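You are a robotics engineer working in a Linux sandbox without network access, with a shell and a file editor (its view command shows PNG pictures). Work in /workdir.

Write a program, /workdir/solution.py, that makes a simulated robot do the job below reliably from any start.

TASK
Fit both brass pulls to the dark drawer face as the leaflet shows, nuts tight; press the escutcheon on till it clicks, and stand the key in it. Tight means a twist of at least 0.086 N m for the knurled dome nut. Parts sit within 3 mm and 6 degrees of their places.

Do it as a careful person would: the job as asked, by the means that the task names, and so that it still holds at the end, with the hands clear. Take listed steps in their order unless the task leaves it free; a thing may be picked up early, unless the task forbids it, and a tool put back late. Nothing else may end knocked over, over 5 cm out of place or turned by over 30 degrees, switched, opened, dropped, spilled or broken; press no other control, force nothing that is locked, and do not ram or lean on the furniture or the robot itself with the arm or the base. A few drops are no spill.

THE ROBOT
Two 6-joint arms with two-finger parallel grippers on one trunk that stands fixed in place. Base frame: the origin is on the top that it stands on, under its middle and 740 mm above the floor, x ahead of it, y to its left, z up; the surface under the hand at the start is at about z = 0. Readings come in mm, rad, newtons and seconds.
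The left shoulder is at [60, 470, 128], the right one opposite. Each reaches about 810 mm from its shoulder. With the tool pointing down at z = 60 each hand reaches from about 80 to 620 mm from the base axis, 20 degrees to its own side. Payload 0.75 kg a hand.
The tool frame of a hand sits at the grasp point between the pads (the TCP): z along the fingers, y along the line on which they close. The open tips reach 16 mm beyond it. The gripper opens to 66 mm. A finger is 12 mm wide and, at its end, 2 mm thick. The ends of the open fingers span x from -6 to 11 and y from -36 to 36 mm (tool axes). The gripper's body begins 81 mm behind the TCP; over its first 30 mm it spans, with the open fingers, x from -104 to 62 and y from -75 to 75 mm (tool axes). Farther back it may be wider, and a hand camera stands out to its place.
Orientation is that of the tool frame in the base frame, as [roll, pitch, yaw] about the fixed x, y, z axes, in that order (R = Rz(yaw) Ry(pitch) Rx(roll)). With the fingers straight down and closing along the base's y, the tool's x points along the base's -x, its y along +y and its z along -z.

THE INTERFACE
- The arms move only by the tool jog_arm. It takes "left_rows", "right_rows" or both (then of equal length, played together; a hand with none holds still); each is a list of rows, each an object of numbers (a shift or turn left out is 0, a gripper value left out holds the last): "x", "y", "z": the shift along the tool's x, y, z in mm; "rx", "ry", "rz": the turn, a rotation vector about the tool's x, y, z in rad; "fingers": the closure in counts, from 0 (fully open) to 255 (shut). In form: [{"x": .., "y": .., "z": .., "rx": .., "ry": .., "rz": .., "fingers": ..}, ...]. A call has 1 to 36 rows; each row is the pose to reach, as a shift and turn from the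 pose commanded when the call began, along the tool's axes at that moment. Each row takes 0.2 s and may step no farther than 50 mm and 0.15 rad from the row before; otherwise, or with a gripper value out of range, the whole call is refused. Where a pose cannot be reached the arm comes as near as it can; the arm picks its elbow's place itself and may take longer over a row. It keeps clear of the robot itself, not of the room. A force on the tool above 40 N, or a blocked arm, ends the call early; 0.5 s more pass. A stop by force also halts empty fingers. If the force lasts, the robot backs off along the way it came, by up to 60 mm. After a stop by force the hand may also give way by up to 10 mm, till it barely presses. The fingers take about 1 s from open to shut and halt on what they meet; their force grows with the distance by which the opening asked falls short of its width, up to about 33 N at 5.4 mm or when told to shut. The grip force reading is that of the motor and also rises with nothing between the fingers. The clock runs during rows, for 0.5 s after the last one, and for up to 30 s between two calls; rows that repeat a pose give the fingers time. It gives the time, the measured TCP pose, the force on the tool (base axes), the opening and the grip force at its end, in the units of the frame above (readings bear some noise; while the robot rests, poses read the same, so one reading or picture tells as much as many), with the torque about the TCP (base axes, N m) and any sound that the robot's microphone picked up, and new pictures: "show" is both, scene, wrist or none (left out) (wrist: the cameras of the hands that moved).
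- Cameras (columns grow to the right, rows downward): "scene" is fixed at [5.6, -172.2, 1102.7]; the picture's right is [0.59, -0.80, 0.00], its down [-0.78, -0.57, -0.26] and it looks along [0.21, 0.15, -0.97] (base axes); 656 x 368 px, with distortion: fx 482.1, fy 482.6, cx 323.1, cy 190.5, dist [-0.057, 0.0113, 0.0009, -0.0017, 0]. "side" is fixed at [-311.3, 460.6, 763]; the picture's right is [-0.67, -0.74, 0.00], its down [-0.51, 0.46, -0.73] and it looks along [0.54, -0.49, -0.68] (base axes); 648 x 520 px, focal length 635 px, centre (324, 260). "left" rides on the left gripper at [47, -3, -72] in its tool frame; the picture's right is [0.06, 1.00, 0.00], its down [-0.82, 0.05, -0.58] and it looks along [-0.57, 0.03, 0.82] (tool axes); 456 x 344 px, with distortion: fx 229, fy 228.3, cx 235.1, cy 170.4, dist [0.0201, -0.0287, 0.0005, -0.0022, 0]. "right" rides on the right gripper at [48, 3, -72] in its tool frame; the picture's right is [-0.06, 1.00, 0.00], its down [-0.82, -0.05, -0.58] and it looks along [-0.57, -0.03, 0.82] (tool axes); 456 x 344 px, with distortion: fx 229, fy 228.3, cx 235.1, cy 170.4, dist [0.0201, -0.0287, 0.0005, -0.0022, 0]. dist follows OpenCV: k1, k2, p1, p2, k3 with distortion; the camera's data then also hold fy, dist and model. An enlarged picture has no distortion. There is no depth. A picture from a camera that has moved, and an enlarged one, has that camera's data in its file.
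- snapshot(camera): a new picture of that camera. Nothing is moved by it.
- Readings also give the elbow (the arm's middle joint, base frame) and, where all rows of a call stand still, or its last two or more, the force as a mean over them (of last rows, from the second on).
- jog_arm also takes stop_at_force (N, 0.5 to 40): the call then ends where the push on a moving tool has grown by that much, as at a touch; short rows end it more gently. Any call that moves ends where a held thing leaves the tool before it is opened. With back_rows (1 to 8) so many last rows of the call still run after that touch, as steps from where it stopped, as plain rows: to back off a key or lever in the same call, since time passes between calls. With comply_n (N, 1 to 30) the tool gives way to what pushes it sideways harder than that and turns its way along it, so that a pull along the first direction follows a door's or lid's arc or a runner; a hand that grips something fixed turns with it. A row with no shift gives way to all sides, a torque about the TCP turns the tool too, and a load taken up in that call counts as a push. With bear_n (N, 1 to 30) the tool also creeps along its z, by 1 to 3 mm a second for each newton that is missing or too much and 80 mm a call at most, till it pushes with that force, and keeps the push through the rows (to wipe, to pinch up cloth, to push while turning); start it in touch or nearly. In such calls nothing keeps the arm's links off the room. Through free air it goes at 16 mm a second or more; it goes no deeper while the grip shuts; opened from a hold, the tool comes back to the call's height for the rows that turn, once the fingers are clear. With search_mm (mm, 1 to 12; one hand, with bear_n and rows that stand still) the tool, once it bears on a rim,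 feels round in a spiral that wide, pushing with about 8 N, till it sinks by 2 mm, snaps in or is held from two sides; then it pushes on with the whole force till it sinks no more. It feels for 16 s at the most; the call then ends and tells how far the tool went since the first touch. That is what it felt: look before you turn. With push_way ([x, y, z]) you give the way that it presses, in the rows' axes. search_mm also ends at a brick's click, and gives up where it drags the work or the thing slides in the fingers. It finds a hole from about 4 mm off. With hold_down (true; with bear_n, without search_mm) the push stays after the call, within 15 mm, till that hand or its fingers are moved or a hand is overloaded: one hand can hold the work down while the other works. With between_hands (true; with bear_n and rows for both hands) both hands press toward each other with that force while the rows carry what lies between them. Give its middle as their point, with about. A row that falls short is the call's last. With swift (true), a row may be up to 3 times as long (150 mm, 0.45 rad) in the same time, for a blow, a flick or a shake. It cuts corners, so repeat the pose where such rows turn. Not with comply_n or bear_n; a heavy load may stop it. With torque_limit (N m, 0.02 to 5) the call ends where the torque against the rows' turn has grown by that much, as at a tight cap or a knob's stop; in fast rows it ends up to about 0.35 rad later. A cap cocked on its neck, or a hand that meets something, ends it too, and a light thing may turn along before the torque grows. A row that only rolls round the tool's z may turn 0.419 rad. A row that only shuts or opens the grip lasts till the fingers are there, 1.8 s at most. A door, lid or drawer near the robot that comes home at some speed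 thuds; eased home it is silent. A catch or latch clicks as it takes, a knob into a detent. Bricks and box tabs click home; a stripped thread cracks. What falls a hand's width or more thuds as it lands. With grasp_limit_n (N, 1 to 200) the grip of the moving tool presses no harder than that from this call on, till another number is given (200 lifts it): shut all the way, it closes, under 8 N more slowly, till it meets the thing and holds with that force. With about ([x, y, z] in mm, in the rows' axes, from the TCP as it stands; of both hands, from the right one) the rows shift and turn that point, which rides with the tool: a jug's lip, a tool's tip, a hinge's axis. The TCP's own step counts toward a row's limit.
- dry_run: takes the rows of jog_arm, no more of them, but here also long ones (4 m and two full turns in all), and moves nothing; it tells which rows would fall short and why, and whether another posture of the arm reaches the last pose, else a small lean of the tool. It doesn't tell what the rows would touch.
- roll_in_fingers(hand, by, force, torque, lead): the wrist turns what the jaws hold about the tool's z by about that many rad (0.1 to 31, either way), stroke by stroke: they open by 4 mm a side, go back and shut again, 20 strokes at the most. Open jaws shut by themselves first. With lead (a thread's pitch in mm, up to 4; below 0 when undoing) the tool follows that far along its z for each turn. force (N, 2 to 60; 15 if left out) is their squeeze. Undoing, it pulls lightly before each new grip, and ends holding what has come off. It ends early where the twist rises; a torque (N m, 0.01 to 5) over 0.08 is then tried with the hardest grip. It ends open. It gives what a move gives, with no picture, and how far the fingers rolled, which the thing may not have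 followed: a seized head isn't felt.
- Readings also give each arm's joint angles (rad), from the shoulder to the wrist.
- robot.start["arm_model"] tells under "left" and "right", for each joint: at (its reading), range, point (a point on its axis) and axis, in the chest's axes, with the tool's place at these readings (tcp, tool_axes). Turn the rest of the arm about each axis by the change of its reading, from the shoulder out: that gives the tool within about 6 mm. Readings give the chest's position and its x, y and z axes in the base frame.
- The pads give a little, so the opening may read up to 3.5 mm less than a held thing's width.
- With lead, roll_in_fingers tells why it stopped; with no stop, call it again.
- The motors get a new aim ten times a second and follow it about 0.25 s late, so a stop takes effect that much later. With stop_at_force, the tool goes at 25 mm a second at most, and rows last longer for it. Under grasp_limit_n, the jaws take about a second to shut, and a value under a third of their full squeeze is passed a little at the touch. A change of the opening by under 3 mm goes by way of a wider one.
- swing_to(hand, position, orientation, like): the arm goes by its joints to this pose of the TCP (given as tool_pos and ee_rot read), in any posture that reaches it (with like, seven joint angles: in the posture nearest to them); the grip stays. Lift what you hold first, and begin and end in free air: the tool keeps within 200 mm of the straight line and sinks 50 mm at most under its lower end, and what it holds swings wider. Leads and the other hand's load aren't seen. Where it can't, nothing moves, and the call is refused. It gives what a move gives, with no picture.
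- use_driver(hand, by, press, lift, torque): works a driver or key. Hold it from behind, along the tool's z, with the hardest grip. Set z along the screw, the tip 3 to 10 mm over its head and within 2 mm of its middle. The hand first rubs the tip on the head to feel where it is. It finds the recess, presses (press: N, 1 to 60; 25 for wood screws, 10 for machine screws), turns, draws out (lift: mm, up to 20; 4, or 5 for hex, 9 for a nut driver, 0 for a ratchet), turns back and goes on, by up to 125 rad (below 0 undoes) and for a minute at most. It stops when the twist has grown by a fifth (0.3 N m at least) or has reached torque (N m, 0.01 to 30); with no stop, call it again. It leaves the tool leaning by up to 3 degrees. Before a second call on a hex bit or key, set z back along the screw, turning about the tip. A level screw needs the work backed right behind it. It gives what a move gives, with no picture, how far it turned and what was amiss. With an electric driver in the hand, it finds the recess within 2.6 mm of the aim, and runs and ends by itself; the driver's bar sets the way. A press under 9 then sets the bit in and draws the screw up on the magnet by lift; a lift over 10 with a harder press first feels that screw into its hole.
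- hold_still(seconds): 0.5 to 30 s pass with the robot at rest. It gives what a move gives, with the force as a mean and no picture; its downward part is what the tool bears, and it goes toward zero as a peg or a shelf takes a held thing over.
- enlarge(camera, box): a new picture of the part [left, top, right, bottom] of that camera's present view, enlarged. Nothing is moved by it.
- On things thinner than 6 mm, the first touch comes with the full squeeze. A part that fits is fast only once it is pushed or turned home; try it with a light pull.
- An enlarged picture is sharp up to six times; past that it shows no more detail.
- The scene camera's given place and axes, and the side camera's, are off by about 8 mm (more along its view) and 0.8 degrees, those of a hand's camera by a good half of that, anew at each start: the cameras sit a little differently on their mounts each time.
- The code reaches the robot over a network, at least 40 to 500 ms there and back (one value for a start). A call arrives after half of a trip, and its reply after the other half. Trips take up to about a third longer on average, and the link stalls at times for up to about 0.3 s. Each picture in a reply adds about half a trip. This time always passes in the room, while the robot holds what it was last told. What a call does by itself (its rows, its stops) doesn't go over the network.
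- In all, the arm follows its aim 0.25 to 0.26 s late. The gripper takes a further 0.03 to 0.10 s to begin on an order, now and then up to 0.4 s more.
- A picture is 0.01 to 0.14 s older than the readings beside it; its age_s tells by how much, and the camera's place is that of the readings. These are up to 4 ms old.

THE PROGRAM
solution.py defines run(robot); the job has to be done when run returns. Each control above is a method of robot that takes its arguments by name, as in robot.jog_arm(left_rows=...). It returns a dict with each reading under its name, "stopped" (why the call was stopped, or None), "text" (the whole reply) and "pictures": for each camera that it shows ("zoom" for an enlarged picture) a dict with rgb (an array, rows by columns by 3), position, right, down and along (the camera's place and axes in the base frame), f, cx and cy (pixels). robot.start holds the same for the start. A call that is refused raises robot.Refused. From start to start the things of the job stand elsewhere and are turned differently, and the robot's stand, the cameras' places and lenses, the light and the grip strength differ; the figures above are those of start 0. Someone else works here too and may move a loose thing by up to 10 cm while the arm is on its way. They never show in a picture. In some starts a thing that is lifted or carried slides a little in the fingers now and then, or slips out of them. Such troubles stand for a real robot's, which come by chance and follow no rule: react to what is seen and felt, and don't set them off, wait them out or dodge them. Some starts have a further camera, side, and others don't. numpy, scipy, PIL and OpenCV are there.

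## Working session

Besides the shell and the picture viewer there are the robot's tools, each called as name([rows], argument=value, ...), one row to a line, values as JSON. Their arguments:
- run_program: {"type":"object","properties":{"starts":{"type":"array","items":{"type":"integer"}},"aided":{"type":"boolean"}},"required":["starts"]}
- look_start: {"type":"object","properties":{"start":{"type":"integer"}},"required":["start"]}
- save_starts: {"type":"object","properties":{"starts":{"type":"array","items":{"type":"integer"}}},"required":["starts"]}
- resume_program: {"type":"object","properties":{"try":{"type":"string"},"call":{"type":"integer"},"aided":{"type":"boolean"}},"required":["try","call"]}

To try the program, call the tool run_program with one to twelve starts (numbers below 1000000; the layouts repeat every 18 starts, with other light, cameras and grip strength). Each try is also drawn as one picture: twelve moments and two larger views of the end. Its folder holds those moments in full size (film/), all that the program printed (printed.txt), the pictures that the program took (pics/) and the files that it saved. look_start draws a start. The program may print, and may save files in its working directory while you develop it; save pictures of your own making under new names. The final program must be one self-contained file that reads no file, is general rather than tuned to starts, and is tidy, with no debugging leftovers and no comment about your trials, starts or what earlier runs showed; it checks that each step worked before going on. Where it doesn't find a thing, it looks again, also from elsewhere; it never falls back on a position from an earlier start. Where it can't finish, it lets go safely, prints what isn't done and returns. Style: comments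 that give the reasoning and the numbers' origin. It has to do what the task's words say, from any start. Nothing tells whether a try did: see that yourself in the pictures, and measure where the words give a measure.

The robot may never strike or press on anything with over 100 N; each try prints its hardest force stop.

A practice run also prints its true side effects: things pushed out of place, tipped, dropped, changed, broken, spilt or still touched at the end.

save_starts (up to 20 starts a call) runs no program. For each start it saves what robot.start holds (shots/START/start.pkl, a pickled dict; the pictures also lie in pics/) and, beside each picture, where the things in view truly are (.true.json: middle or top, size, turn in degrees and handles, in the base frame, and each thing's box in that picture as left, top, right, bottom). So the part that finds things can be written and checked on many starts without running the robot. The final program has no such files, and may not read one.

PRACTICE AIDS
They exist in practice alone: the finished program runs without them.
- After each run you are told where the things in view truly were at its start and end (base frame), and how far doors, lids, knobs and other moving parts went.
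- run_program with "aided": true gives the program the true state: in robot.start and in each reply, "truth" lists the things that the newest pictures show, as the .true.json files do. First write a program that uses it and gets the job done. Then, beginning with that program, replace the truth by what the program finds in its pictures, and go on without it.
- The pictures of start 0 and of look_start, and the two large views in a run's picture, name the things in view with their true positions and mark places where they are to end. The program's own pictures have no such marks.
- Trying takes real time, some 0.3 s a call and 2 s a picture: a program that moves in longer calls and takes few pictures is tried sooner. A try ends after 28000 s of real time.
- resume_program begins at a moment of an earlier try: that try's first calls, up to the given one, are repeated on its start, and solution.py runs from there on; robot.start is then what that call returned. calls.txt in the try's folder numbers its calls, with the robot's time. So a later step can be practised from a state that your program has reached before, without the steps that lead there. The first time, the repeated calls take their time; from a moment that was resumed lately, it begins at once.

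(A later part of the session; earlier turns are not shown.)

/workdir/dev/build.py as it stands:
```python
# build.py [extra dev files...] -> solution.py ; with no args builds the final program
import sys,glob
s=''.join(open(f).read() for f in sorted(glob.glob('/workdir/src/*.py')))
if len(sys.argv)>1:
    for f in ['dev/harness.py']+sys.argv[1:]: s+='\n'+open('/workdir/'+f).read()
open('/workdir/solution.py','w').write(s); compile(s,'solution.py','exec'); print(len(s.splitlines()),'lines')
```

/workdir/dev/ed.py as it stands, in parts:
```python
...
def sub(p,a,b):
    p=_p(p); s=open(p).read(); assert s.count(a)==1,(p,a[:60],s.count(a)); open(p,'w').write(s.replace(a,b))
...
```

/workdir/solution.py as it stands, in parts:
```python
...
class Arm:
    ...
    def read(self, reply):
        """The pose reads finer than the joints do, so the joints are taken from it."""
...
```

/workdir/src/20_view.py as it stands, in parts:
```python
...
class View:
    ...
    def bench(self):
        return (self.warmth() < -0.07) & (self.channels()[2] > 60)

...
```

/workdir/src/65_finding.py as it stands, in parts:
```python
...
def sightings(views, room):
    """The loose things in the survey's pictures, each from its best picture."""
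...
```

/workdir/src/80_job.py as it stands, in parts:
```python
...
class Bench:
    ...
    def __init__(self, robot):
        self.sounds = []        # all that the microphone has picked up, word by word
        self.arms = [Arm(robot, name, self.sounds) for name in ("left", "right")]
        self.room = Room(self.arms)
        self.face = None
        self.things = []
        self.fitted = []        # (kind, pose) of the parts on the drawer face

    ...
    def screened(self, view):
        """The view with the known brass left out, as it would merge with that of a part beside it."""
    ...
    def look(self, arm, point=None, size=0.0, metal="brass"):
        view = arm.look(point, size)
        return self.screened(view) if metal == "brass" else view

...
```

```bash
cd /workdir; free -m; python dev/build.py; python - <<'E'
import ast,builtins,symtable
src=open('solution.py').read()
top=symtable.symtable(src,'s','exec'); G={s.get_name() for s in top.get_symbols() if s.is_assigned() or s.is_imported() or s.is_namespace()}
used=set()
def walk(t):
    for s in t.get_symbols():
        if s.is_global() and s.is_referenced():
            used.add(s.get_name())
            if s.get_name() not in G and not hasattr(builtins,s.get_name()): print('undefined',t.get_name(),s.get_name())
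        if t.get_type()=='function' and s.is_local() and not s.is_referenced() and not s.is_parameter() and s.get_name()!='_' and not s.is_free():
            if not any(s.get_name() in [x.get_name() for x in c.get_symbols()] for c in t.get_children()): print('unused local',t.get_name(),s.get_name())
    for c in t.get_children(): walk(c)
walk(top); print('unused globals',G-used)
tree=ast.parse(src); defs={n.name for n in ast.walk(tree) if isinstance(n,ast.FunctionDef)}; attrs={n.attr for n in ast.walk(tree) if isinstance(n,ast.Attribute)}|{n.id for n in ast.walk(tree) if isinstance(n,ast.Name)}
print('unused defs',defs-attrs)
stored={n.attr for n in ast.walk(tree) if isinstance(n,ast.Attribute) and isinstance(n.ctx,ast.Store)}
selfl={n.attr for n in ast.walk(tree) if isinstance(n,ast.Attribute) and isinstance(n.ctx,ast.Load) and isinstance(n.value,ast.Name) and n.value.id in('self','arm','view','room','thing','hold','kind','other','seen')}
print('unknown attrs',selfl-stored-defs)
print([i+1 for i,l in enumerate(src.splitlines()) if len(l)>120])
E
cat dev/harness.py; cat src/10_math.py | head -30
```

```text
               total        used        free      shared  buff/cache   available
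Mem:            3984         322        3385          13         497        3662
Swap:              0           0           0
2468 lines
unused local patches labels
unused local patches stats
unused local __init__ flat
unused local __init__ places
unused local genexpr side
unused local misfit trial
unused local levers here
unused local sink shoulder
unused local hand_points ys
unused local chart count
unused local chart height
unused local viewpoints rim
unused local calibrate sights
unused local rough_poses plane
unused local genexpr tilt
unused local floors_under around
unused local identify rated
unused local identify middle
unused local shows_lugs patch
unused local square_grips hold
unused local survey shift
unused local sighted others
unused globals {'run'}
unused defs {'__call__', '__matmul__', 'dim'}
unknown attrs {'LOW', 'CELL'}
[]


# ======== development only ========
import pickle, time, traceback, sys, base64, zlib
np.set_printoptions(precision=2, suppress=True, linewidth=170)
class Rec:
    """Records every reply; pictures go in as PNG."""
    def __init__(s, robot):
        s._r = robot; s.start = robot.start; s.Refused = robot.Refused; s._f = open('rec.pkl', 'wb'); s.n = 0; s.t = 0; s.k = 0
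        s._put('start', {}, robot.start)
    def _put(s, name, kw, r):
        r = dict(r)
        if r.get('pictures'):
            r['pictures'] = {k: dict(p, rgb=cv2.imencode('.png', p['rgb'], [cv2.IMWRITE_PNG_COMPRESSION, 1])[1]) for k, p in r['pictures'].items()}
        s.t = r.get('time_s', s.t)
        if s._f.tell() > 35e6: s.k += 1; s._f = open('rec%d.pkl' % s.k, 'wb')
        pickle.dump((name, kw, r), s._f); s._f.flush()
    def __getattr__(s, name):
        def call(**kw):
            r = s.last = getattr(s._r, name)(**kw); s.n += 1; s._put(name, kw, r); return r
        return call
REC = [None]; _LOG = []; _DATA = []
def log(*a):
    if not _LOG: _LOG.append(open('log.txt', 'w'))
    print('[%d %.0f]' % (REC[0].n, REC[0].t), *a, file=_LOG[0], flush=True)
def keep(tag, **kw):
    if not _DATA: _DATA.append(open('data.pkl', 'wb'))
    pickle.dump(dict(kw, tag=tag, n=REC[0].n), _DATA[0]); _DATA[0].flush()
_follow = Arm.follow
def _follow_logged(s, path, rest=2, learn=False):
    kw = dict(rest=rest, learn=learn)
    q0 = s.q; learned = s.learned.copy()
    try: _follow(s, path, **kw)
    finally: keep('follow', arm=s.name, q0=q0, path=np.array(path), aim=s.aim, q=s.q, learned=learned, kw=kw, F=s.reply[s.name + '_contact_force'], T=s.reply[s.name + '_torque'])
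Arm.follow = _follow_logged
import copy
import re
from functools import cached_property, partial
from itertools import product

import cv2
import numpy as np
from scipy.spatial.transform import Rotation

X_AXIS, Y_AXIS, UP = np.eye(3)
DOWN = np.diag([-1.0, 1.0, -1.0])       # fingers down, camera on the robot's side
AROUND = np.arange(-6, 6) * np.pi / 6   # headings to choose from
DICE = np.random.default_rng(0)         # breaks ties, so that a second attempt differs


class Trouble(Exception):
    """A step did not work out; the text says how."""


class Missing(Trouble):
    """A part is nowhere in view, so trying again is of no use."""


# ---------------------------------------------------------------- geometry

def unit(v):
    v = np.asarray(v, float)
    return v / np.maximum(np.linalg.norm(v, axis=-1, keepdims=True), 1e-12)
```

```bash
cd /workdir; cat src/20_view.py; grep -n "dim" src/*.py
```

```text
# ---------------------------------------------------------------- pictures

class View:
    """One picture: its lens, its colours sorted by material, and where it was taken."""

    def __init__(self, picture, camera, joints=None, balance=(1, 1, 1)):
        self.camera, self.joints, self.balance = camera, joints, balance
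        self.rgb = picture["rgb"]
        self.size = np.array(self.rgb.shape[1::-1])
        # The given centre counts from the picture's corner, pixels from their middles.
        self.lens = np.array([[picture["f"], 0, picture["cx"] - 0.5],
                              [0, picture.get("fy", picture["f"]), picture["cy"] - 0.5],
                              [0, 0, 1]])
        self.dist = np.array(picture.get("dist", np.zeros(5)), float)
        self.zoom = picture["f"] / 229
        self.hidden = np.zeros(self.rgb.shape[:2], bool)      # behind the fingers
        self.outlines = {}

    # -- materials

    def channels(self):
        """Red, green and blue without the camera's colour cast, and a scale for their differences."""
        r, g, b = cv2.split(cv2.GaussianBlur(np.float32(self.rgb), (0, 0), 0.8) * np.float32(self.balance))
        return r, g, b, np.maximum(np.maximum(r, g), b) + 15

    def yellowness(self):
        """It reads about 0.4 on brass, 0.22 on bare wood, 0.18 on the drawer face."""
        r, g, b, scale = self.channels()
        return (np.minimum(r, g) - b) / scale

    def warmth(self):
        """Red over blue reads -0.15 on the bench, 0 on paper and steel, 0.3 on the trays."""
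        r, _, b, scale = self.channels()
        return (r - b) / scale

    @cached_property
    def hues(self):
        return np.stack([self.warmth(), self.yellowness()], -1)

    @cached_property
    def light(self):
        return sum(self.channels()[:3]) / 3

    @cached_property
    def brass(self):
        yellow = self.yellowness()
        # Highlights on brass wash out, but nothing else is both so bright and warm.
        core = (yellow > 0.3) | ((self.channels()[1] > 205) & (yellow > 0.08))
        # Colours blur, so the rim of brass lies halfway between it and what is beside it.
        beside = cv2.erode(yellow, np.ones((9, 9)))
        return core | (grown(core, 3) & (yellow > (beside + 0.42) / 2))

    @cached_property
    def faint_brass(self):
        """Brass in a wide picture, where a wire is too thin to show its full colour."""
        yellow = self.yellowness()
        stands_out = cv2.morphologyEx(yellow, cv2.MORPH_TOPHAT, np.ones((11, 11)))
        return self.brass | ((stands_out > 0.2) & (yellow > 0.1))

    @cached_property
    def red(self):
        """Red over green reads about 0.38 on the drawer face, 0.17 on brass and trays."""
        r, g, b, scale = self.channels()
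        return ((r - g) / scale > 0.28) & (g - b > 0.08 * r) & (r > 40)

    @cached_property
    def bench(self):
        return (self.warmth() < -0.07) & (self.channels()[2] > 60)

    @cached_property
    def brown(self):
        return (self.warmth() > 0.17) & ~self.red & ~self.brass

    @cached_property
    def grey(self):
        return np.abs(self.warmth() - 0.04) < 0.11

    @cached_property
    def steel(self):
        """Grey, less the thin grey seams where the bench's blue blurs into brown."""
        return opened(self.grey, 1 + 2 * int(min(self.zoom, 2)))

    @cached_property
    def dim(self):
        """Steel, and also where it mirrors the ground: in its hue, but half as bright."""
        ground = cv2.morphologyEx(self.light, cv2.MORPH_CLOSE, np.ones((2 * int(10 * self.zoom) + 1,) * 2))
        return self.steel | (self.light < 0.78 * ground)

    def mask(self, metal):
        return getattr(self, metal)

    # -- places and edges

    def pixels(self, points, camera=None):
        """Where points appear; those behind the camera come out far off the picture."""
        camera = camera or self.camera
        local = (np.asarray(points, float) - camera.p) @ camera.R
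        depth = np.maximum(local[..., 2], 1e-3)
        x, y = local[..., 0] / depth, local[..., 1] / depth
        k1, k2, p1, p2 = self.dist[:4]
        rr = np.minimum(x * x + y * y, 2.0)       # the lens model ends at the corners
        gain = 1 + k1 * rr + k2 * rr * rr
        u = x * gain + 2 * p1 * x * y + p2 * (rr + 2 * x * x)
        v = y * gain + p1 * (rr + 2 * y * y) + 2 * p2 * x * y
        found = np.stack([u, v], -1) * self.lens[[0, 1], [0, 1]] + self.lens[:2, 2]
        return np.where(local[..., 2:] > 5, np.clip(found, -1e4, 1e4), -1e4)

    def local_rays(self, pixels):
        """Unit rays through pixels, in the camera's axes."""
        if len(pixels) == 0:
            return np.zeros((0, 3))
        flat = cv2.undistortPoints(np.asarray(pixels, float).reshape(-1, 1, 2),
                                   self.lens, self.dist).reshape(-1, 2)
        return unit(np.c_[flat, np.ones(len(flat))])

    def rays(self, pixels):
        return self.local_rays(pixels) @ self.camera.R.T

    def ground(self, pixels, height):
        """Where the rays through pixels come down to that height."""
        rays = self.rays(pixels)
        reach = (height - self.camera.p[2]) / np.minimum(rays[:, 2], -1e-3)
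        return self.camera.p + rays * reach[:, None]

    def sample(self, image, pixels):
        """The image's values at pixels, and whether each is in plain view."""
        pixels = np.asarray(pixels)
        column, row = np.moveaxis(np.clip(np.rint(pixels), 0, self.size - 1).astype(int), -1, 0)
        inside = ((pixels > 1) & (pixels < self.size - 2)).all(-1)
        return image[row, column], inside & ~self.hidden[row, column]

    def sharpen(self, points, normals, reach=3, image=None):
        """Slides points along their normals to where the colour changes fastest.

        Gives the new points, to a fraction of a pixel, and which of them are in
        plain view and on a real edge."""
        if len(points) == 0:
            return points, np.zeros(0, bool)
        image = np.float32(self.rgb) if image is None else image
        steps = np.arange(-reach - 0.5, reach + 1.01, 0.5)
        lines = (points[:, None] + steps[:, None] * normals[:, None]).astype(np.float32)
        profile = cv2.remap(image, lines, None, cv2.INTER_LINEAR).reshape(len(points), len(steps), -1)
        change = unit(profile[:, -2:].mean(1) - profile[:, :2].mean(1))
        slope = np.einsum("nkc,nc->nk", profile[:, 2:] - profile[:, :-2], change)
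        peak = np.clip(slope.argmax(1), 1, slope.shape[1] - 2)
        near = np.abs(np.arange(slope.shape[1]) - peak[:, None]) <= 3
        weight = np.maximum(slope - 0.4 * slope.max(1, keepdims=True), 0) * near
        shift = (weight * steps[1:-1]).sum(1) / np.maximum(weight.sum(1), 1e-6)
        plain = self.sample(self.hidden, lines[:, [0, -1]])[1].all(1)
        return points + shift[:, None] * normals, plain & (slope.max(1) > 3)

    def outline(self, mask, reach=3, image=None):
        """The picture's edges along a mask's rim; colour alone is blurred over two pixels."""
        mask = mask.astype(np.uint8)
        loops = [c[:, 0] for c in cv2.findContours(mask, cv2.RETR_LIST, cv2.CHAIN_APPROX_NONE)[0]
                 if len(c) >= 12]
        if not loops:
            return np.zeros((0, 2))
        points = thinned(np.concatenate(loops), 3000)
        down, right = np.gradient(cv2.GaussianBlur(mask.astype(np.float32), (0, 0), 1.5))
        normals = -unit(np.c_[right[points[:, 1], points[:, 0]], down[points[:, 1], points[:, 0]]])
        points, good = self.sharpen(points, normals, reach, image)
        return points[good]

    def edges(self, metal):
        if metal not in self.outlines:
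            self.outlines[metal] = self.outline(closed(self.mask(metal), 3 if self.zoom < 3 else 5),
                                                2 if self.zoom < 1.5 else 3)
        return self.outlines[metal]


def opened(mask, size):
    return cv2.morphologyEx(mask.astype(np.uint8), cv2.MORPH_OPEN, np.ones((size, size))) > 0


def closed(mask, size):
    return cv2.morphologyEx(mask.astype(np.uint8), cv2.MORPH_CLOSE, np.ones((size, size))) > 0


def grown(mask, pixels):
    disc = cv2.getStructuringElement(cv2.MORPH_ELLIPSE, (2 * int(pixels) + 1,) * 2)
    return cv2.dilate(mask.astype(np.uint8), disc) > 0


def patches(mask, least):
    """The mask's connected patches of at least so many pixels, as (column, row) lists."""
    count, labels, stats, _ = cv2.connectedComponentsWithStats(mask.astype(np.uint8))
    return [np.argwhere(labels == n)[:, ::-1] for n in range(1, count)
            if stats[n, cv2.CC_STAT_AREA] >= least]


def thinned(items, most):
    """At most so many of the items, evenly spread."""
    return items[np.linspace(0, len(items) - 1, min(most, len(items))).astype(int)]


def line_distance(points, corners):
    """Distance of plane points from a chain of corners; positive on the chain's left."""
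    start, along = corners[:-1], np.diff(corners, axis=0)
    offset = points[:, None] - start
    part = np.clip((offset * along).sum(-1) / np.maximum((along ** 2).sum(-1), 1e-12), 0, 1)
    gap = np.linalg.norm(offset - part[..., None] * along, axis=-1)
    side = along[:, 0] * offset[..., 1] - along[:, 1] * offset[..., 0]
    nearest = np.arange(len(points)), gap.argmin(1)
    return gap[nearest] * np.sign(side[nearest])
src/10_math.py:28:    return v / np.maximum(np.linalg.norm(v, axis=-1, keepdims=True), 1e-12)
src/20_view.py:86:    def dim(self):
src/20_view.py:149:        weight = np.maximum(slope - 0.4 * slope.max(1, keepdims=True), 0) * near
src/40_parts.py:117:WHOLE_KEY = Kind("key", KEY_SHAPE, [], metal="dim")     # as it shows against a plain ground
```

```bash
cd /workdir; python - <<'E'
import sys; sys.path.insert(0,'dev')
from ed import *
sub('10_math.py','import copy\n','''"""Fits two brass pulls, the escutcheon and its key to the drawer face.

The arms are soft and read some millimetres and degrees wrong, while the holes leave
about a millimetre. So the program goes about it like this:

1. Both hand cameras survey the bench. The drawer face and its studs, whose sizes are
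   known, serve to calibrate both arms and both cameras.
2. Each loose part is looked at from close by, and a model of its shape is fitted to
   its outline, which tells what it is and how it lies.
3. The parts go on in the leaflet's order: backplates, bails, pivot collars, dome nuts,
   escutcheon, key. One that lies wrongly, or out of the reach of the arm that has to fit
   it, is first set down anew on the bench. Each is measured again in the fingers.
4. Each is checked on its seat, by sight or by feel; the nuts by their twist, and the
   escutcheon by its click. A step that has gone wrong is tried again from a fresh look.

Lengths are in mm and angles in rad, in the base frame, unless a comment says otherwise.
"""
import copy
''')
sub('80_job.py','''        self.things = []
        self.things = sightings([self.screened(view)''','''        self.things = []        # so that only the fixed brass is screened
        self.things = sightings([self.screened(view)''')
E
python dev/build.py dev/job.py
```

```text
2626 lines
```

run_program(starts=[37,38,39,40,41,42,44,45,46,49,51])

```text
start 37: the program ran to its end; ended at 1426 s after 869 calls; force stops 0; side effects: none; picture: runs/025_start37/film.png
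truly, at the start (base frame, mm): brass backplate middle [277.0, 423.0, 22.0], turned -89.0 degrees; brass bail middle [369.0, 302.0, 11.0], turned 160.0 degrees; brass backplate middle [371.0, 423.0, 22.0], turned -94.0 degrees; brass bail middle [183.0, 288.0, 3.0], turned -179.0 degrees; brass pivot collar middle [408.0, 133.0, 6.0], turned 157.0 degrees; brass pivot collar middle [138.0, 42.0, 6.0], turned 154.0 degrees; brass pivot collar middle [72.0, -275.0, 6.0], turned -138.0 degrees; brass pivot collar middle [434.0, -300.0, 6.0], turned -156.0 degrees; steel drawer key middle [363.0, -256.0, 41.0], turned -90.0 degrees; knurled dome nut middle [207.0, 132.0, 7.0], turned -111.0 degrees; knurled dome nut middle [336.0, -221.0, 16.0], turned 121.0 degrees; knurled dome nut middle [242.0, 160.0, 7.0], turned 17.0 degrees; knurled dome nut middle [277.0, -242.0, 16.0], turned 47.0 degrees; brass escutcheon middle [356.0, -161.0, 20.0], turned -96.0 degrees; magnifying glass middle [630.0, -360.0, 9.0], turned -115.0 degrees; brasses leaflet middle [569.0, 110.0, 133.0], turned -93.0 degrees
truly, at the end (base frame, mm): brass backplate middle [321.0, -5.0, 39.0], turned -90.0 degrees; brass bail middle [300.0, 205.0, 40.0], turned -90.0 degrees; brass backplate middle [321.0, 205.0, 39.0], turned -90.0 degrees; brass bail middle [299.0, -6.0, 40.0], turned -89.0 degrees; brass pivot collar middle [319.0, 167.0, 44.0], turned -103.0 degrees; brass pivot collar middle [319.0, 243.0, 44.0], turned -154.0 degrees; brass pivot collar middle [319.0, 33.0, 44.0], turned 159.0 degrees; brass pivot collar middle [319.0, -43.0, 44.0], turned -127.0 degrees; steel drawer key middle [326.0, 100.0, 48.0], turned -90.0 degrees; knurled dome nut middle [319.0, 243.0, 58.0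], turned 38.0 degrees; knurled dome nut middle [319.0, 33.0, 58.0], turned 170.0 degrees; knurled dome nut middle [319.0, 167.0, 58.0], turned 100.0 degrees; knurled dome nut middle [319.0, -43.0, 58.0], turned 170.0 degrees; brass escutcheon middle [328.0, 100.0, 37.0], turned -90.0 degrees; work gloves middle [598.0, 549.0, 13.0], turned -70.0 degrees; magnifying glass middle [630.0, -360.0, 9.0], turned -115.0 degrees

start 38: the program ran to its end; ended at 1956 s after 1122 calls; force stops 0; side effects: none; picture: runs/025_start38/film.png
truly, at the start (base frame, mm): brass backplate middle [233.0, 416.0, 22.0], turned -80.0 degrees; brass bail middle [125.0, 94.0, 3.0], turned 9.0 degrees; brass backplate middle [307.0, 435.0, 22.0], turned -90.0 degrees; brass bail middle [347.0, 310.0, 12.0], turned 52.0 degrees; brass pivot collar middle [419.0, -211.0, 6.0], turned 101.0 degrees; brass pivot collar middle [335.0, -129.0, 6.0], turned 9.0 degrees; brass pivot collar middle [75.0, -294.0, 6.0], turned -102.0 degrees; brass pivot collar middle [130.0, -46.0, 6.0], turned -76.0 degrees; steel drawer key middle [313.0, -306.0, 41.0], turned -90.0 degrees; knurled dome nut middle [126.0, -175.0, 7.0], turned 151.0 degrees; knurled dome nut middle [248.0, -196.0, 16.0], turned -83.0 degrees; knurled dome nut middle [335.0, -389.0, 7.0], turned -23.0 degrees; knurled dome nut middle [193.0, 45.0, 7.0], turned 168.0 degrees; brass escutcheon middle [311.0, -214.0, 20.0], turned -87.0 degrees; brasses leaflet middle [473.0, 32.0, 133.0], turned -86.0 degrees; work gloves middle [548.0, 499.0, 13.0], turned -70.0 degrees
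truly, at the end (base frame, mm): brass backplate middle [271.0, -56.0, 39.0], turned -90.0 degrees; brass bail middle [250.0, 155.0, 40.0], turned -90.0 degrees; brass backplate middle [271.0, 155.0, 39.0], turned -90.0 degrees; brass bail middle [249.0, -55.0, 40.0], turned -90.0 degrees; brass pivot collar middle [269.0, -93.0, 44.0], turned 49.0 degrees; brass pivot collar middle [270.0, 193.0, 44.0], turned -56.0 degrees; brass pivot collar middle [269.0, -17.0, 44.0], turned -138.0 degrees; brass pivot collar middle [269.0, 116.0, 44.0], turned -40.0 degrees; steel drawer key middle [277.0, 51.0, 48.0], turned -90.0 degrees; knurled dome nut middle [269.0, -17.0, 58.0], turned -100.0 degrees; knurled dome nut middle [269.0, -93.0, 58.0], turned 32.0 degrees; knurled dome nut middle [269.0, 117.0, 58.0], turned -46.0 degrees; knurled dome nut middle [269.0, 193.0, 58.0], turned -175.0 degrees; brass escutcheon middle [279.0, 50.0, 37.0], turned -91.0 degrees; work gloves middle [548.0, 499.0, 13.0], turned -70.0 degrees; magnifying glass middle [580.0, -410.0, 9.0], turned -115.0 degrees
Trying again, as the bail has shifted in the fingers.
Trying again, as the collar does not go on.

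start 39: the program ran to its end; ended at 1921 s after 996 calls; force stops 0; side effects: none; picture: runs/025_start39/film.png
truly, at the start (base frame, mm): brass backplate middle [285.0, 384.0, 21.0], turned -94.0 degrees; brass bail middle [172.0, 221.0, 3.0], turned -171.0 degrees; brass backplate middle [357.0, 385.0, 22.0], turned -90.0 degrees; brass bail middle [437.0, 331.0, 9.0], turned 83.0 degrees; brass pivot collar middle [293.0, -256.0, 15.0], turned 135.0 degrees; brass pivot collar middle [176.0, -355.0, 6.0], turned -133.0 degrees; brass pivot collar middle [209.0, -219.0, 8.0], turned -97.0 degrees; brass pivot collar middle [204.0, -381.0, 8.0], turned 94.0 degrees; steel drawer key middle [363.0, -356.0, 41.0], turned -90.0 degrees; knurled dome nut middle [491.0, -426.0, 7.0], turned -85.0 degrees; knurled dome nut middle [396.0, -41.0, 7.0], turned 86.0 degrees; knurled dome nut middle [117.0, -53.0, 7.0], turned -169.0 degrees; knurled dome nut middle [195.0, -170.0, 7.0], turned 71.0 degrees; brass escutcheon middle [364.0, -283.0, 19.0], turned -83.0 degrees; brasses leaflet middle [556.0, -53.0, 133.0], turned -91.0 degrees
truly, at the end (base frame, mm): brass backplate middle [321.0, -105.0, 39.0], turned -90.0 degrees; brass bail middle [299.0, -106.0, 40.0], turned -90.0 degrees; brass backplate middle [321.0, 105.0, 39.0], turned -90.0 degrees; brass bail middle [300.0, 105.0, 40.0], turned -90.0 degrees; brass pivot collar middle [319.0, 67.0, 44.0], turned 100.0 degrees; brass pivot collar middle [319.0, -144.0, 44.0], turned -106.0 degrees; brass pivot collar middle [319.0, 143.0, 44.0], turned 113.0 degrees; brass pivot collar middle [320.0, -67.0, 44.0], turned -25.0 degrees; steel drawer key middle [326.0, 0.0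, 48.0], turned -92.0 degrees; knurled dome nut middle [319.0, -143.0, 58.0], turned -61.0 degrees; knurled dome nut middle [319.0, 143.0, 58.0], turned 119.0 degrees; knurled dome nut middle [319.0, 67.0, 58.0], turned 31.0 degrees; knurled dome nut middle [319.0, -67.0, 58.0], turned -153.0 degrees; brass escutcheon middle [328.0, 0.0, 37.0], turned -91.0 degrees; work gloves middle [598.0, 449.0, 13.0], turned -70.0 degrees; magnifying glass middle [630.0, -460.0, 9.0], turned -115.0 degrees

start 40: the program ran to its end; ended at 1613 s after 998 calls; force stops 0; side effects: none; picture: runs/025_start40/film.png
truly, at the start (base frame, mm): brass backplate middle [272.0, 385.0, 22.0], turned -90.0 degrees; brass bail middle [353.0, 222.0, 18.0], turned 126.0 degrees; brass backplate middle [347.0, 365.0, 22.0], turned -83.0 degrees; brass bail middle [176.0, 335.0, 3.0], turned -17.0 degrees; brass pivot collar middle [141.0, -58.0, 6.0], turned 47.0 degrees; brass pivot collar middle [178.0, -342.0, 6.0], turned 42.0 degrees; brass pivot collar middle [91.0, -92.0, 6.0], turned -157.0 degrees; brass pivot collar middle [184.0, -260.0, 6.0], turned 39.0 degrees; steel drawer key middle [363.0, -356.0, 41.0], turned -90.0 degrees; knurled dome nut middle [384.0, 77.0, 7.0], turned 140.0 degrees; knurled dome nut middle [110.0, -271.0, 7.0], turned -1.0 degrees; brass escutcheon middle [311.0, -265.0, 10.0], turned -94.0 degrees; brasses leaflet middle [535.0, 40.0, 133.0], turned -97.0 degrees; work gloves middle [598.0, 449.0, 13.0], turned -70.0 degrees
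truly, at the end (base frame, mm): brass backplate middle [321.0, 104.0, 39.0], turned -89.0 degrees; brass bail middle [298.0, -106.0, 40.0], turned -90.0 degrees; brass backplate middle [320.0, -106.0, 39.0], turned -90.0 degrees; brass bail middle [299.0, 104.0, 40.0], turned -90.0 degrees; brass pivot collar middle [320.0, 143.0, 44.0], turned 89.0 degrees; brass pivot collar middle [320.0, -143.0, 44.0], turned 73.0 degrees; brass pivot collar middle [319.0, 67.0, 44.0], turned -158.0 degrees; brass pivot collar middle [319.0, -68.0, 44.0], turned 32.0 degrees; steel drawer key middle [328.0, 0.0, 48.0], turned -91.0 degrees; knurled dome nut middle [319.0, 143.0, 58.0], turned 7.0 degrees; knurled dome nut middle [319.0, 67.0, 58.0], turned 125.0 degrees; knurled dome nut middle [319.0, -143.0, 58.0], turned 127.0 degrees; knurled dome nut middle [319.0, -67.0, 58.0], turned 94.0 degrees; brass escutcheon middle [328.0, 0.0, 37.0], turned -91.0 degrees; work gloves middle [598.0, 449.0, 13.0], turned -70.0 degrees; magnifying glass middle [630.0, -460.0, 9.0], turned -115.0 degrees
Trying again, as the nut is not where it was seen.
Trying again, as the nut is not where it was seen.
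Trying again, as the nut is not where it was seen.
Trying again, as the nut is not where it was seen.

start 41: the program ran to its end; ended at 1023 s after 766 calls; force stops 0; side effects: none; picture: runs/025_start41/film.png
truly, at the start (base frame, mm): brass backplate middle [222.0, 371.0, 22.0], turned -99.0 degrees; brass bail middle [147.0, 175.0, 3.0], turned -165.0 degrees; brass backplate middle [326.0, 370.0, 19.0], turned -84.0 degrees; brass bail middle [330.0, 234.0, 17.0], turned -78.0 degrees; brass pivot collar middle [213.0, -253.0, 15.0], turned -92.0 degrees; brass pivot collar middle [195.0, -476.0, 6.0], turned -75.0 degrees; brass pivot collar middle [236.0, -357.0, 15.0], turned -12.0 degrees; brass pivot collar middle [341.0, -97.0, 6.0], turned 13.0 degrees; steel drawer key middle [313.0, -356.0, 41.0], turned -90.0 degrees; knurled dome nut middle [334.0, -53.0, 7.0], turned 119.0 degrees; knurled dome nut middle [192.0, -20.0, 7.0], turned -122.0 degrees; knurled dome nut middle [348.0, -190.0, 7.0], turned -30.0 degrees; knurled dome nut middle [147.0, -196.0, 7.0], turned 162.0 degrees; brass escutcheon middle [311.0, -252.0, 20.0], turned -80.0 degrees; brasses leaflet middle [496.0, -2.0, 133.0], turned -96.0 degrees
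truly, at the end (base frame, mm): brass backplate middle [270.0, -105.0, 39.0], turned -90.0 degrees; brass bail middle [248.0, -106.0, 40.0], turned -90.0 degrees; brass backplate middle [271.0, 105.0, 39.0], turned -90.0 degrees; brass bail middle [249.0, 105.0, 40.0], turned -89.0 degrees; brass pivot collar middle [268.0, 67.0, 44.0], turned -175.0 degrees; brass pivot collar middle [269.0, -67.0, 44.0], turned -161.0 degrees; brass pivot collar middle [269.0, -143.0, 44.0], turned 16.0 degrees; brass pivot collar middle [341.0, -97.0, 6.0], turned 13.0 degrees; knurled dome nut middle [334.0, -53.0, 7.0], turned 119.0 degrees; knurled dome nut middle [192.0, -20.0, 7.0], turned -122.0 degrees; knurled dome nut middle [348.0, -190.0, 7.0], turned -30.0 degrees; knurled dome nut middle [147.0, -196.0, 7.0], turned 162.0 degrees; brass escutcheon middle [311.0, -252.0, 20.0], turned -80.0 degrees; brasses leaflet middle [496.0, -2.0, 133.0], turned -96.0 degrees; work gloves middle [548.0, 449.0, 13.0], turned -70.0 degrees; magnifying glass middle [580.0, -460.0, 9.0], turned -115.0 degrees
Trying again, as there is no way to take the collar.
Trying again, as there is no way to take the collar.
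Trying again, as there is no way to take the collar.
Trying again, as there is no way to take the collar.
Trying again, as there is no way to take the collar.
Trying again, as there is no way to take the collar.
Trying again, as there is no way to take the collar.
Trying again, as there is no way to take the collar.
Trying again, as there is no way to take the collar.
Trying again, as there is no way to take the collar.
Trying again, as there is no way to take the collar.
Trying again, as there is no way to take the collar.
Trying again, as there is no way to take the collar.
Trying again, as there is no way to take the collar.
Trying again, as there is no way to take the collar.
Trying again, as there is no way to take the collar.
Trying again, as there is no way to take the collar.
Trying again, as there is no way to take the collar.
Trying again, as there is no way to take the collar.
Trying again, as there is no way to take the collar.
Trying again, as there is no way to take the collar.
Trying again, as there is no way to take the collar.
Trying again, as there is no way to take the collar.
Trying again, as there is no way to take the collar.
Trying again, as there is no way to take the collar.
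Trying again, as there is no way to take the collar.
Trying again, as there is no way to take the collar.
Trying again, as there is no way to take the collar.
Trying again, as there is no way to take the collar.
Trying again, as there is no way to take the collar.
Trying again, as there is no way to take the collar.
Trying again, as there is no way to take the collar.
Trying again, as there is no way to take the collar.
Trying again, as there is no way to take the collar.
Trying again, as there is no way to take the collar.
Trying again, as there is no way to take the collar.
Trying again, as there is no way to take the collar.
Trying again, as there is no way to take the collar.
Trying again, as there is no way to take the collar.
Trying again, as there is no way to take the collar.
eError('too many troubles')
                    ^^^^^^^^^^^^^^^^^^^^^^^^^^^^^^^^^^^^^^^
RuntimeError: too many troubles

start 42: the program ran to its end; ended at 1692 s after 1004 calls; force stops 0; side effects: none; picture: runs/025_start42/film.png
truly, at the start (base frame, mm): brass backplate middle [275.0, 436.0, 22.0], turned -95.0 degrees; brass bail middle [361.0, 308.0, 22.0], turned 23.0 degrees; brass backplate middle [357.0, 435.0, 22.0], turned -90.0 degrees; brass bail middle [188.0, 298.0, 3.0], turned -104.0 degrees; brass pivot collar middle [163.0, -267.0, 6.0], turned 21.0 degrees; brass pivot collar middle [479.0, -243.0, 6.0], turned -33.0 degrees; brass pivot collar middle [208.0, -98.0, 6.0], turned -67.0 degrees; brass pivot collar middle [435.0, -323.0, 6.0], turned 17.0 degrees; steel drawer key middle [363.0, -306.0, 41.0], turned -90.0 degrees; knurled dome nut middle [258.0, -216.0, 16.0], turned -56.0 degrees; knurled dome nut middle [122.0, -146.0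, 7.0], turned -180.0 degrees; knurled dome nut middle [195.0, -210.0, 7.0], turned -2.0 degrees; knurled dome nut middle [208.0, -171.0, 7.0], turned -100.0 degrees; brass escutcheon middle [309.0, -231.0, 10.0], turned -71.0 degrees; brasses leaflet middle [504.0, 27.0, 133.0], turned -91.0 degrees; work gloves middle [598.0, 499.0, 13.0], turned -70.0 degrees
truly, at the end (base frame, mm): brass backplate middle [322.0, -55.0, 39.0], turned -90.0 degrees; brass bail middle [300.0, 155.0, 40.0], turned -90.0 degrees; brass backplate middle [322.0, 155.0, 39.0], turned -90.0 degrees; brass bail middle [300.0, -55.0, 40.0], turned -90.0 degrees; brass pivot collar middle [319.0, -17.0, 44.0], turned 23.0 degrees; brass pivot collar middle [320.0, 117.0, 44.0], turned 75.0 degrees; brass pivot collar middle [319.0, 194.0, 44.0], turned 19.0 degrees; brass pivot collar middle [319.0, -93.0, 44.0], turned 76.0 degrees; steel drawer key middle [326.0, 51.0, 48.0], turned -90.0 degrees; knurled dome nut middle [319.0, -93.0, 58.0], turned 68.0 degrees; knurled dome nut middle [319.0, 193.0, 58.0], turned -125.0 degrees; knurled dome nut middle [319.0, -17.0, 58.0], turned 119.0 degrees; knurled dome nut middle [319.0, 117.0, 58.0], turned -129.0 degrees; brass escutcheon middle [329.0, 50.0, 37.0], turned -91.0 degrees; work gloves middle [598.0, 499.0, 13.0], turned -70.0 degrees; magnifying glass middle [630.0, -410.0, 9.0], turned -115.0 degrees
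Trying again, as the right arm stopped: stopped in row 12 (right hand): the held thing left the tool; the commanded pose is now the measured one.

start 44: the program ran to its end; ended at 1759 s after 905 calls; force stops 0; side effects: none; picture: runs/025_start44/film.png
truly, at the start (base frame, mm): brass backplate middle [273.0, 373.0, 22.0], turned -87.0 degrees; brass bail middle [161.0, 65.0, 3.0], turned 67.0 degrees; brass backplate middle [381.0, 368.0, 19.0], turned -85.0 degrees; brass bail middle [178.0, 193.0, 3.0], turned -169.0 degrees; brass pivot collar middle [290.0, -372.0, 15.0], turned 159.0 degrees; brass pivot collar middle [308.0, -189.0, 6.0], turned -91.0 degrees; brass pivot collar middle [193.0, -414.0, 6.0], turned 110.0 degrees; brass pivot collar middle [497.0, -290.0, 6.0], turned 56.0 degrees; steel drawer key middle [363.0, -356.0, 41.0], turned -90.0 degrees; knurled dome nut middle [240.0, -70.0, 7.0], turned -177.0 degrees; knurled dome nut middle [375.0, -68.0, 7.0], turned 7.0 degrees; knurled dome nut middle [174.0, -335.0, 7.0], turned -94.0 degrees; knurled dome nut middle [163.0, -198.0, 7.0], turned 117.0 degrees; brass escutcheon middle [291.0, -301.0, 10.0], turned -117.0 degrees; brasses leaflet middle [535.0, -9.0, 133.0], turned -86.0 degrees
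truly, at the end (base frame, mm): brass backplate middle [321.0, 104.0, 39.0], turned -90.0 degrees; brass bail middle [299.0, -105.0, 40.0], turned -90.0 degrees; brass backplate middle [320.0, -106.0, 39.0], turned -90.0 degrees; brass bail middle [299.0, 106.0, 40.0], turned -91.0 degrees; brass pivot collar middle [318.0, -67.0, 44.0], turned -175.0 degrees; brass pivot collar middle [319.0, 143.0, 44.0], turned 47.0 degrees; brass pivot collar middle [319.0, -143.0, 44.0], turned 130.0 degrees; brass pivot collar middle [319.0, 67.0, 44.0], turned 9.0 degrees; steel drawer key middle [325.0, 0.0, 48.0], turned -90.0 degrees; knurled dome nut middle [319.0, 67.0, 58.0], turned -80.0 degrees; knurled dome nut middle [319.0, 143.0, 58.0], turned -43.0 degrees; knurled dome nut middle [319.0, -143.0, 58.0], turned 68.0 degrees; knurled dome nut middle [319.0, -67.0, 58.0], turned -110.0 degrees; brass escutcheon middle [328.0, 0.0, 37.0], turned -90.0 degrees; work gloves middle [598.0, 449.0, 13.0], turned -70.0 degrees; magnifying glass middle [630.0, -460.0, 9.0], turned -115.0 degrees
Trying again, as there is no way to take the nut.

start 45: the program ran to its end; ended at 1529 s after 1025 calls; force stops 0; side effects: none; picture: runs/025_start45/film.png
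truly, at the start (base frame, mm): brass backplate middle [222.0, 435.0, 22.0], turned -90.0 degrees; brass bail middle [200.0, 268.0, 15.0], turned 131.0 degrees; brass backplate middle [303.0, 421.0, 22.0], turned -103.0 degrees; brass bail middle [107.0, 293.0, 3.0], turned 91.0 degrees; brass pivot collar middle [184.0, 129.0, 6.0], turned -64.0 degrees; brass pivot collar middle [378.0, -330.0, 6.0], turned 20.0 degrees; brass pivot collar middle [31.0, -273.0, 6.0], turned 101.0 degrees; brass pivot collar middle [239.0, -426.0, 6.0], turned 161.0 degrees; steel drawer key middle [313.0, -306.0, 41.0], turned -90.0 degrees; knurled dome nut middle [134.0, -174.0, 7.0], turned -84.0 degrees; knurled dome nut middle [60.0, -122.0, 7.0], turned -20.0 degrees; knurled dome nut middle [347.0, -12.0, 7.0], turned -53.0 degrees; knurled dome nut middle [176.0, -158.0, 16.0], turned -179.0 degrees; brass escutcheon middle [243.0, -249.0, 10.0], turned -92.0 degrees; brasses leaflet middle [494.0, 44.0, 133.0], turned -85.0 degrees; work gloves middle [548.0, 499.0, 13.0], turned -70.0 degrees
truly, at the end (base frame, mm): brass backplate middle [271.0, -55.0, 39.0], turned -90.0 degrees; brass bail middle [250.0, -56.0, 40.0], turned -89.0 degrees; brass backplate middle [272.0, 155.0, 39.0], turned -90.0 degrees; brass bail middle [250.0, 155.0, 40.0], turned -89.0 degrees; brass pivot collar middle [269.0, 193.0, 44.0], turned 33.0 degrees; brass pivot collar middle [269.0, -18.0, 44.0], turned 53.0 degrees; brass pivot collar middle [269.0, 117.0, 44.0], turned 44.0 degrees; brass pivot collar middle [269.0, -93.0, 44.0], turned -143.0 degrees; steel drawer key middle [278.0, 49.0, 48.0], turned -91.0 degrees; knurled dome nut middle [269.0, -93.0, 58.0], turned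 43.0 degrees; knurled dome nut middle [269.0, 117.0, 58.0], turned 135.0 degrees; knurled dome nut middle [269.0, 193.0, 58.0], turned -168.0 degrees; knurled dome nut middle [269.0, -17.0, 58.0], turned 35.0 degrees; brass escutcheon middle [279.0, 50.0, 37.0], turned -90.0 degrees; work gloves middle [548.0, 499.0, 13.0], turned -70.0 degrees; magnifying glass middle [580.0, -410.0, 9.0], turned -115.0 degrees

start 46: the program ran to its end; ended at 1562 s after 968 calls; force stops 0; side effects: none; picture: runs/025_start46/film.png
truly, at the start (base frame, mm): brass backplate middle [269.0, 370.0, 22.0], turned -91.0 degrees; brass bail middle [179.0, 64.0, 3.0], turned 169.0 degrees; brass backplate middle [354.0, 371.0, 22.0], turned -83.0 degrees; brass bail middle [182.0, 300.0, 3.0], turned 129.0 degrees; brass pivot collar middle [401.0, -268.0, 15.0], turned -77.0 degrees; brass pivot collar middle [232.0, -3.0, 6.0], turned 178.0 degrees; brass pivot collar middle [431.0, -185.0, 6.0], turned -69.0 degrees; brass pivot collar middle [72.0, -205.0, 6.0], turned 0.0 degrees; steel drawer key middle [363.0, -356.0, 41.0], turned -90.0 degrees; knurled dome nut middle [124.0, -292.0, 7.0], turned 80.0 degrees; knurled dome nut middle [132.0, -19.0, 7.0], turned -41.0 degrees; knurled dome nut middle [381.0, -32.0, 7.0], turned 122.0 degrees; knurled dome nut middle [354.0, -463.0, 7.0], turned 69.0 degrees; brass escutcheon middle [296.0, -280.0, 10.0], turned -125.0 degrees; brasses leaflet middle [579.0, 60.0, 133.0], turned -91.0 degrees; magnifying glass middle [630.0, -460.0, 9.0], turned -115.0 degrees
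truly, at the end (base frame, mm): brass backplate middle [320.0, -105.0, 39.0], turned -90.0 degrees; brass bail middle [298.0, -106.0, 40.0], turned -90.0 degrees; brass backplate middle [321.0, 105.0, 39.0], turned -90.0 degrees; brass bail middle [300.0, 103.0, 40.0], turned -89.0 degrees; brass pivot collar middle [319.0, -143.0, 44.0], turned -18.0 degrees; brass pivot collar middle [319.0, 142.0, 44.0], turned 126.0 degrees; brass pivot collar middle [319.0, 66.0, 44.0], turned 99.0 degrees; brass pivot collar middle [319.0, -67.0, 44.0], turned -14.0 degrees; steel drawer key middle [325.0, -1.0, 48.0], turned -90.0 degrees; knurled dome nut middle [319.0, -67.0, 58.0], turned 154.0 degrees; knurled dome nut middle [319.0, 67.0, 58.0], turned 136.0 degrees; knurled dome nut middle [319.0, 143.0, 58.0], turned 42.0 degrees; knurled dome nut middle [319.0, -143.0, 58.0], turned -88.0 degrees; brass escutcheon middle [328.0, 0.0, 37.0], turned -90.0 degrees; work gloves middle [598.0, 449.0, 13.0], turned -70.0 degrees; magnifying glass middle [630.0, -460.0, 9.0], turned -115.0 degrees
Trying again, as the collar is not where it was seen.

start 49: the program ran to its end; ended at 1684 s after 1102 calls; force stops 0; side effects: none; picture: runs/025_start49/film.png
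truly, at the start (base frame, mm): brass backplate middle [286.0, 371.0, 21.0], turned -92.0 degrees; brass bail middle [370.0, 244.0, 12.0], turned 131.0 degrees; brass backplate middle [379.0, 371.0, 19.0], turned -89.0 degrees; brass bail middle [198.0, 389.0, 3.0], turned -90.0 degrees; brass pivot collar middle [427.0, -16.0, 6.0], turned -89.0 degrees; brass pivot collar middle [432.0, -64.0, 6.0], turned 130.0 degrees; brass pivot collar middle [212.0, -221.0, 8.0], turned 90.0 degrees; brass pivot collar middle [137.0, -180.0, 6.0], turned 55.0 degrees; steel drawer key middle [363.0, -356.0, 41.0], turned -90.0 degrees; knurled dome nut middle [189.0, -280.0, 7.0], turned -83.0 degrees; knurled dome nut middle [274.0, -380.0, 16.0], turned 0.0 degrees; knurled dome nut middle [101.0, -334.0, 7.0], turned -173.0 degrees; knurled dome nut middle [228.0, -37.0, 7.0], turned 68.0 degrees; brass escutcheon middle [304.0, -319.0, 10.0], turned -82.0 degrees; brasses leaflet middle [583.0, -89.0, 133.0], turned -85.0 degrees
truly, at the end (base frame, mm): brass backplate middle [321.0, -106.0, 39.0], turned -90.0 degrees; brass bail middle [299.0, -106.0, 40.0], turned -90.0 degrees; brass backplate middle [322.0, 104.0, 39.0], turned -90.0 degrees; brass bail middle [300.0, 105.0, 40.0], turned -90.0 degrees; brass pivot collar middle [319.0, 143.0, 44.0], turned -28.0 degrees; brass pivot collar middle [319.0, -67.0, 44.0], turned 6.0 degrees; brass pivot collar middle [319.0, 67.0, 44.0], turned -37.0 degrees; brass pivot collar middle [319.0, -144.0, 44.0], turned 46.0 degrees; steel drawer key middle [325.0, 0.0, 48.0], turned -91.0 degrees; knurled dome nut middle [319.0, 67.0, 58.0], turned -60.0 degrees; knurled dome nut middle [319.0, -143.0, 58.0], turned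 178.0 degrees; knurled dome nut middle [319.0, -67.0, 58.0], turned 123.0 degrees; knurled dome nut middle [319.0, 143.0, 58.0], turned -171.0 degrees; brass escutcheon middle [328.0, 0.0, 37.0], turned -90.0 degrees; work gloves middle [598.0, 449.0, 13.0], turned -70.0 degrees; magnifying glass middle [630.0, -460.0, 9.0], turned -115.0 degrees
Trying again, as the backplate is not where it was seen.
Trying again, as the fingers land on something beside the bail.

start 51: the program ran to its end; ended at 2053 s after 1022 calls; force stops 0; side effects: none; picture: runs/025_start51/film.png
truly, at the start (base frame, mm): brass backplate middle [272.0, 435.0, 22.0], turned -90.0 degrees; brass bail middle [166.0, 53.0, 3.0], turned -26.0 degrees; brass backplate middle [349.0, 412.0, 22.0], turned -81.0 degrees; brass bail middle [183.0, 306.0, 3.0], turned 20.0 degrees; brass pivot collar middle [241.0, -24.0, 6.0], turned -160.0 degrees; brass pivot collar middle [457.0, -231.0, 6.0], turned -180.0 degrees; brass pivot collar middle [431.0, -277.0, 6.0], turned 114.0 degrees; brass pivot collar middle [150.0, -130.0, 6.0], turned 59.0 degrees; steel drawer key middle [363.0, -306.0, 41.0], turned -90.0 degrees; knurled dome nut middle [391.0, 126.0, 7.0], turned -16.0 degrees; knurled dome nut middle [296.0, -140.0, 7.0], turned -173.0 degrees; knurled dome nut middle [228.0, -92.0, 7.0], turned -1.0 degrees; brass escutcheon middle [279.0, -231.0, 14.0], turned -120.0 degrees; brasses leaflet middle [549.0, 42.0, 133.0], turned -100.0 degrees; work gloves middle [598.0, 499.0, 13.0], turned -70.0 degrees
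truly, at the end (base frame, mm): brass backplate middle [321.0, 154.0, 39.0], turned -91.0 degrees; brass bail middle [299.0, -56.0, 40.0], turned -89.0 degrees; brass backplate middle [320.0, -56.0, 39.0], turned -90.0 degrees; brass bail middle [299.0, 155.0, 40.0], turned -90.0 degrees; brass pivot collar middle [319.0, 193.0, 44.0], turned 155.0 degrees; brass pivot collar middle [319.0, -17.0, 44.0], turned -99.0 degrees; brass pivot collar middle [318.0, -93.0, 44.0], turned -149.0 degrees; brass pivot collar middle [319.0, 117.0, 44.0], turned -14.0 degrees; steel drawer key middle [327.0, 51.0, 48.0], turned -90.0 degrees; knurled dome nut middle [319.0, -93.0, 58.0], turned 27.0 degrees; knurled dome nut middle [319.0, 117.0, 58.0], turned -115.0 degrees; knurled dome nut middle [319.0, -17.0, 58.0], turned 162.0 degrees; brass escutcheon middle [329.0, 50.0, 37.0], turned -91.0 degrees; work gloves middle [598.0, 499.0, 13.0], turned -70.0 degrees; magnifying glass middle [630.0, -410.0, 9.0], turned -115.0 degrees
Trying again, as the escutcheon is not where it was seen.
```

```bash
cd /workdir; for s in 37 38 39 40 41 42 44 45 46 49 51; do echo "$s: $(grep -c 'DONE' runs/025_start$s/log.txt) done, nuts $(grep -c 'DONE nut' runs/025_start$s/log.txt), press $(grep -c PRESS runs/025_start$s/log.txt), $(grep -o "heard:[^']*" runs/025_start$s/log.txt | sort | uniq -c | tr '\n' ';' | cut -c1-200)"; done; grep -n "TROUBLE" runs/025_start41/log.txt | head -2; grep -n -B14 -m1 TROUBLE runs/025_start41/log.txt | cut -c1-200
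```

```text
37: 14 done, nuts 4, press 0,       1 heard: snap;
38: 14 done, nuts 4, press 0,       1 heard: snap;
39: 14 done, nuts 4, press 0,       1 heard: snap;
40: 14 done, nuts 4, press 1,       1 heard: pop;      2 heard: snap;
41: 7 done, nuts 0, press 0, 
42: 14 done, nuts 4, press 0,       1 heard: snap;
44: 14 done, nuts 4, press 0,       1 heard: snap;
45: 14 done, nuts 4, press 0,       1 heard: snap;
46: 14 done, nuts 4, press 0,       1 heard: snap;
49: 14 done, nuts 4, press 0,       1 heard: snap;
51: 14 done, nuts 4, press 1,       1 heard: pop;      2 heard: snap;
247:[486 704] TROUBLE there is no way to take the collar
254:[493 710] TROUBLE there is no way to take the collar
233-[460 663]    sink 5.0 [ -0.2   0.2 -10.9] [-2  4  1]
234-[462 666]    sink 8.4 [ -0.3  -0.1 -19.7] [-2  4  8]
235-[462 666]    lower left -0.7
236-[465 669]    shut 16.0
237-[468 673] DONE collar t=673
238-[468 673] CHECK collar
239-[472 682]  sighted [ 156. -191.   10.] 16 -> 155,-191/16
240-[475 683]  identify ['col', 'nut'] [ 156. -192.   10.] -> 0.94 nut [ 154.5 -190.6   -1.3] y-0 t0
241-[477 689]  sighted [ 356. -182.   10.] 15 -> 354,-180/16
242-[480 691]  identify ['col', 'nut'] [ 355. -181.   10.] -> 0.95 nut [ 356.2 -181.6   -1. ] y-0 t0
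243-[483 702]  sighted [347. -89.  10.] 21 -> 346,-89/20
244-[486 704]  identify ['col', 'nut'] [347. -89.  10.] -> 0.99 collar [346.8 -88.5  -0.6] y0 t0
245-[486 704]   ways square_grips 0 best 99.0
246-[486 704]   ways tipped_grips 0 best 99.0
247:[486 704] TROUBLE there is no way to take the collar
```

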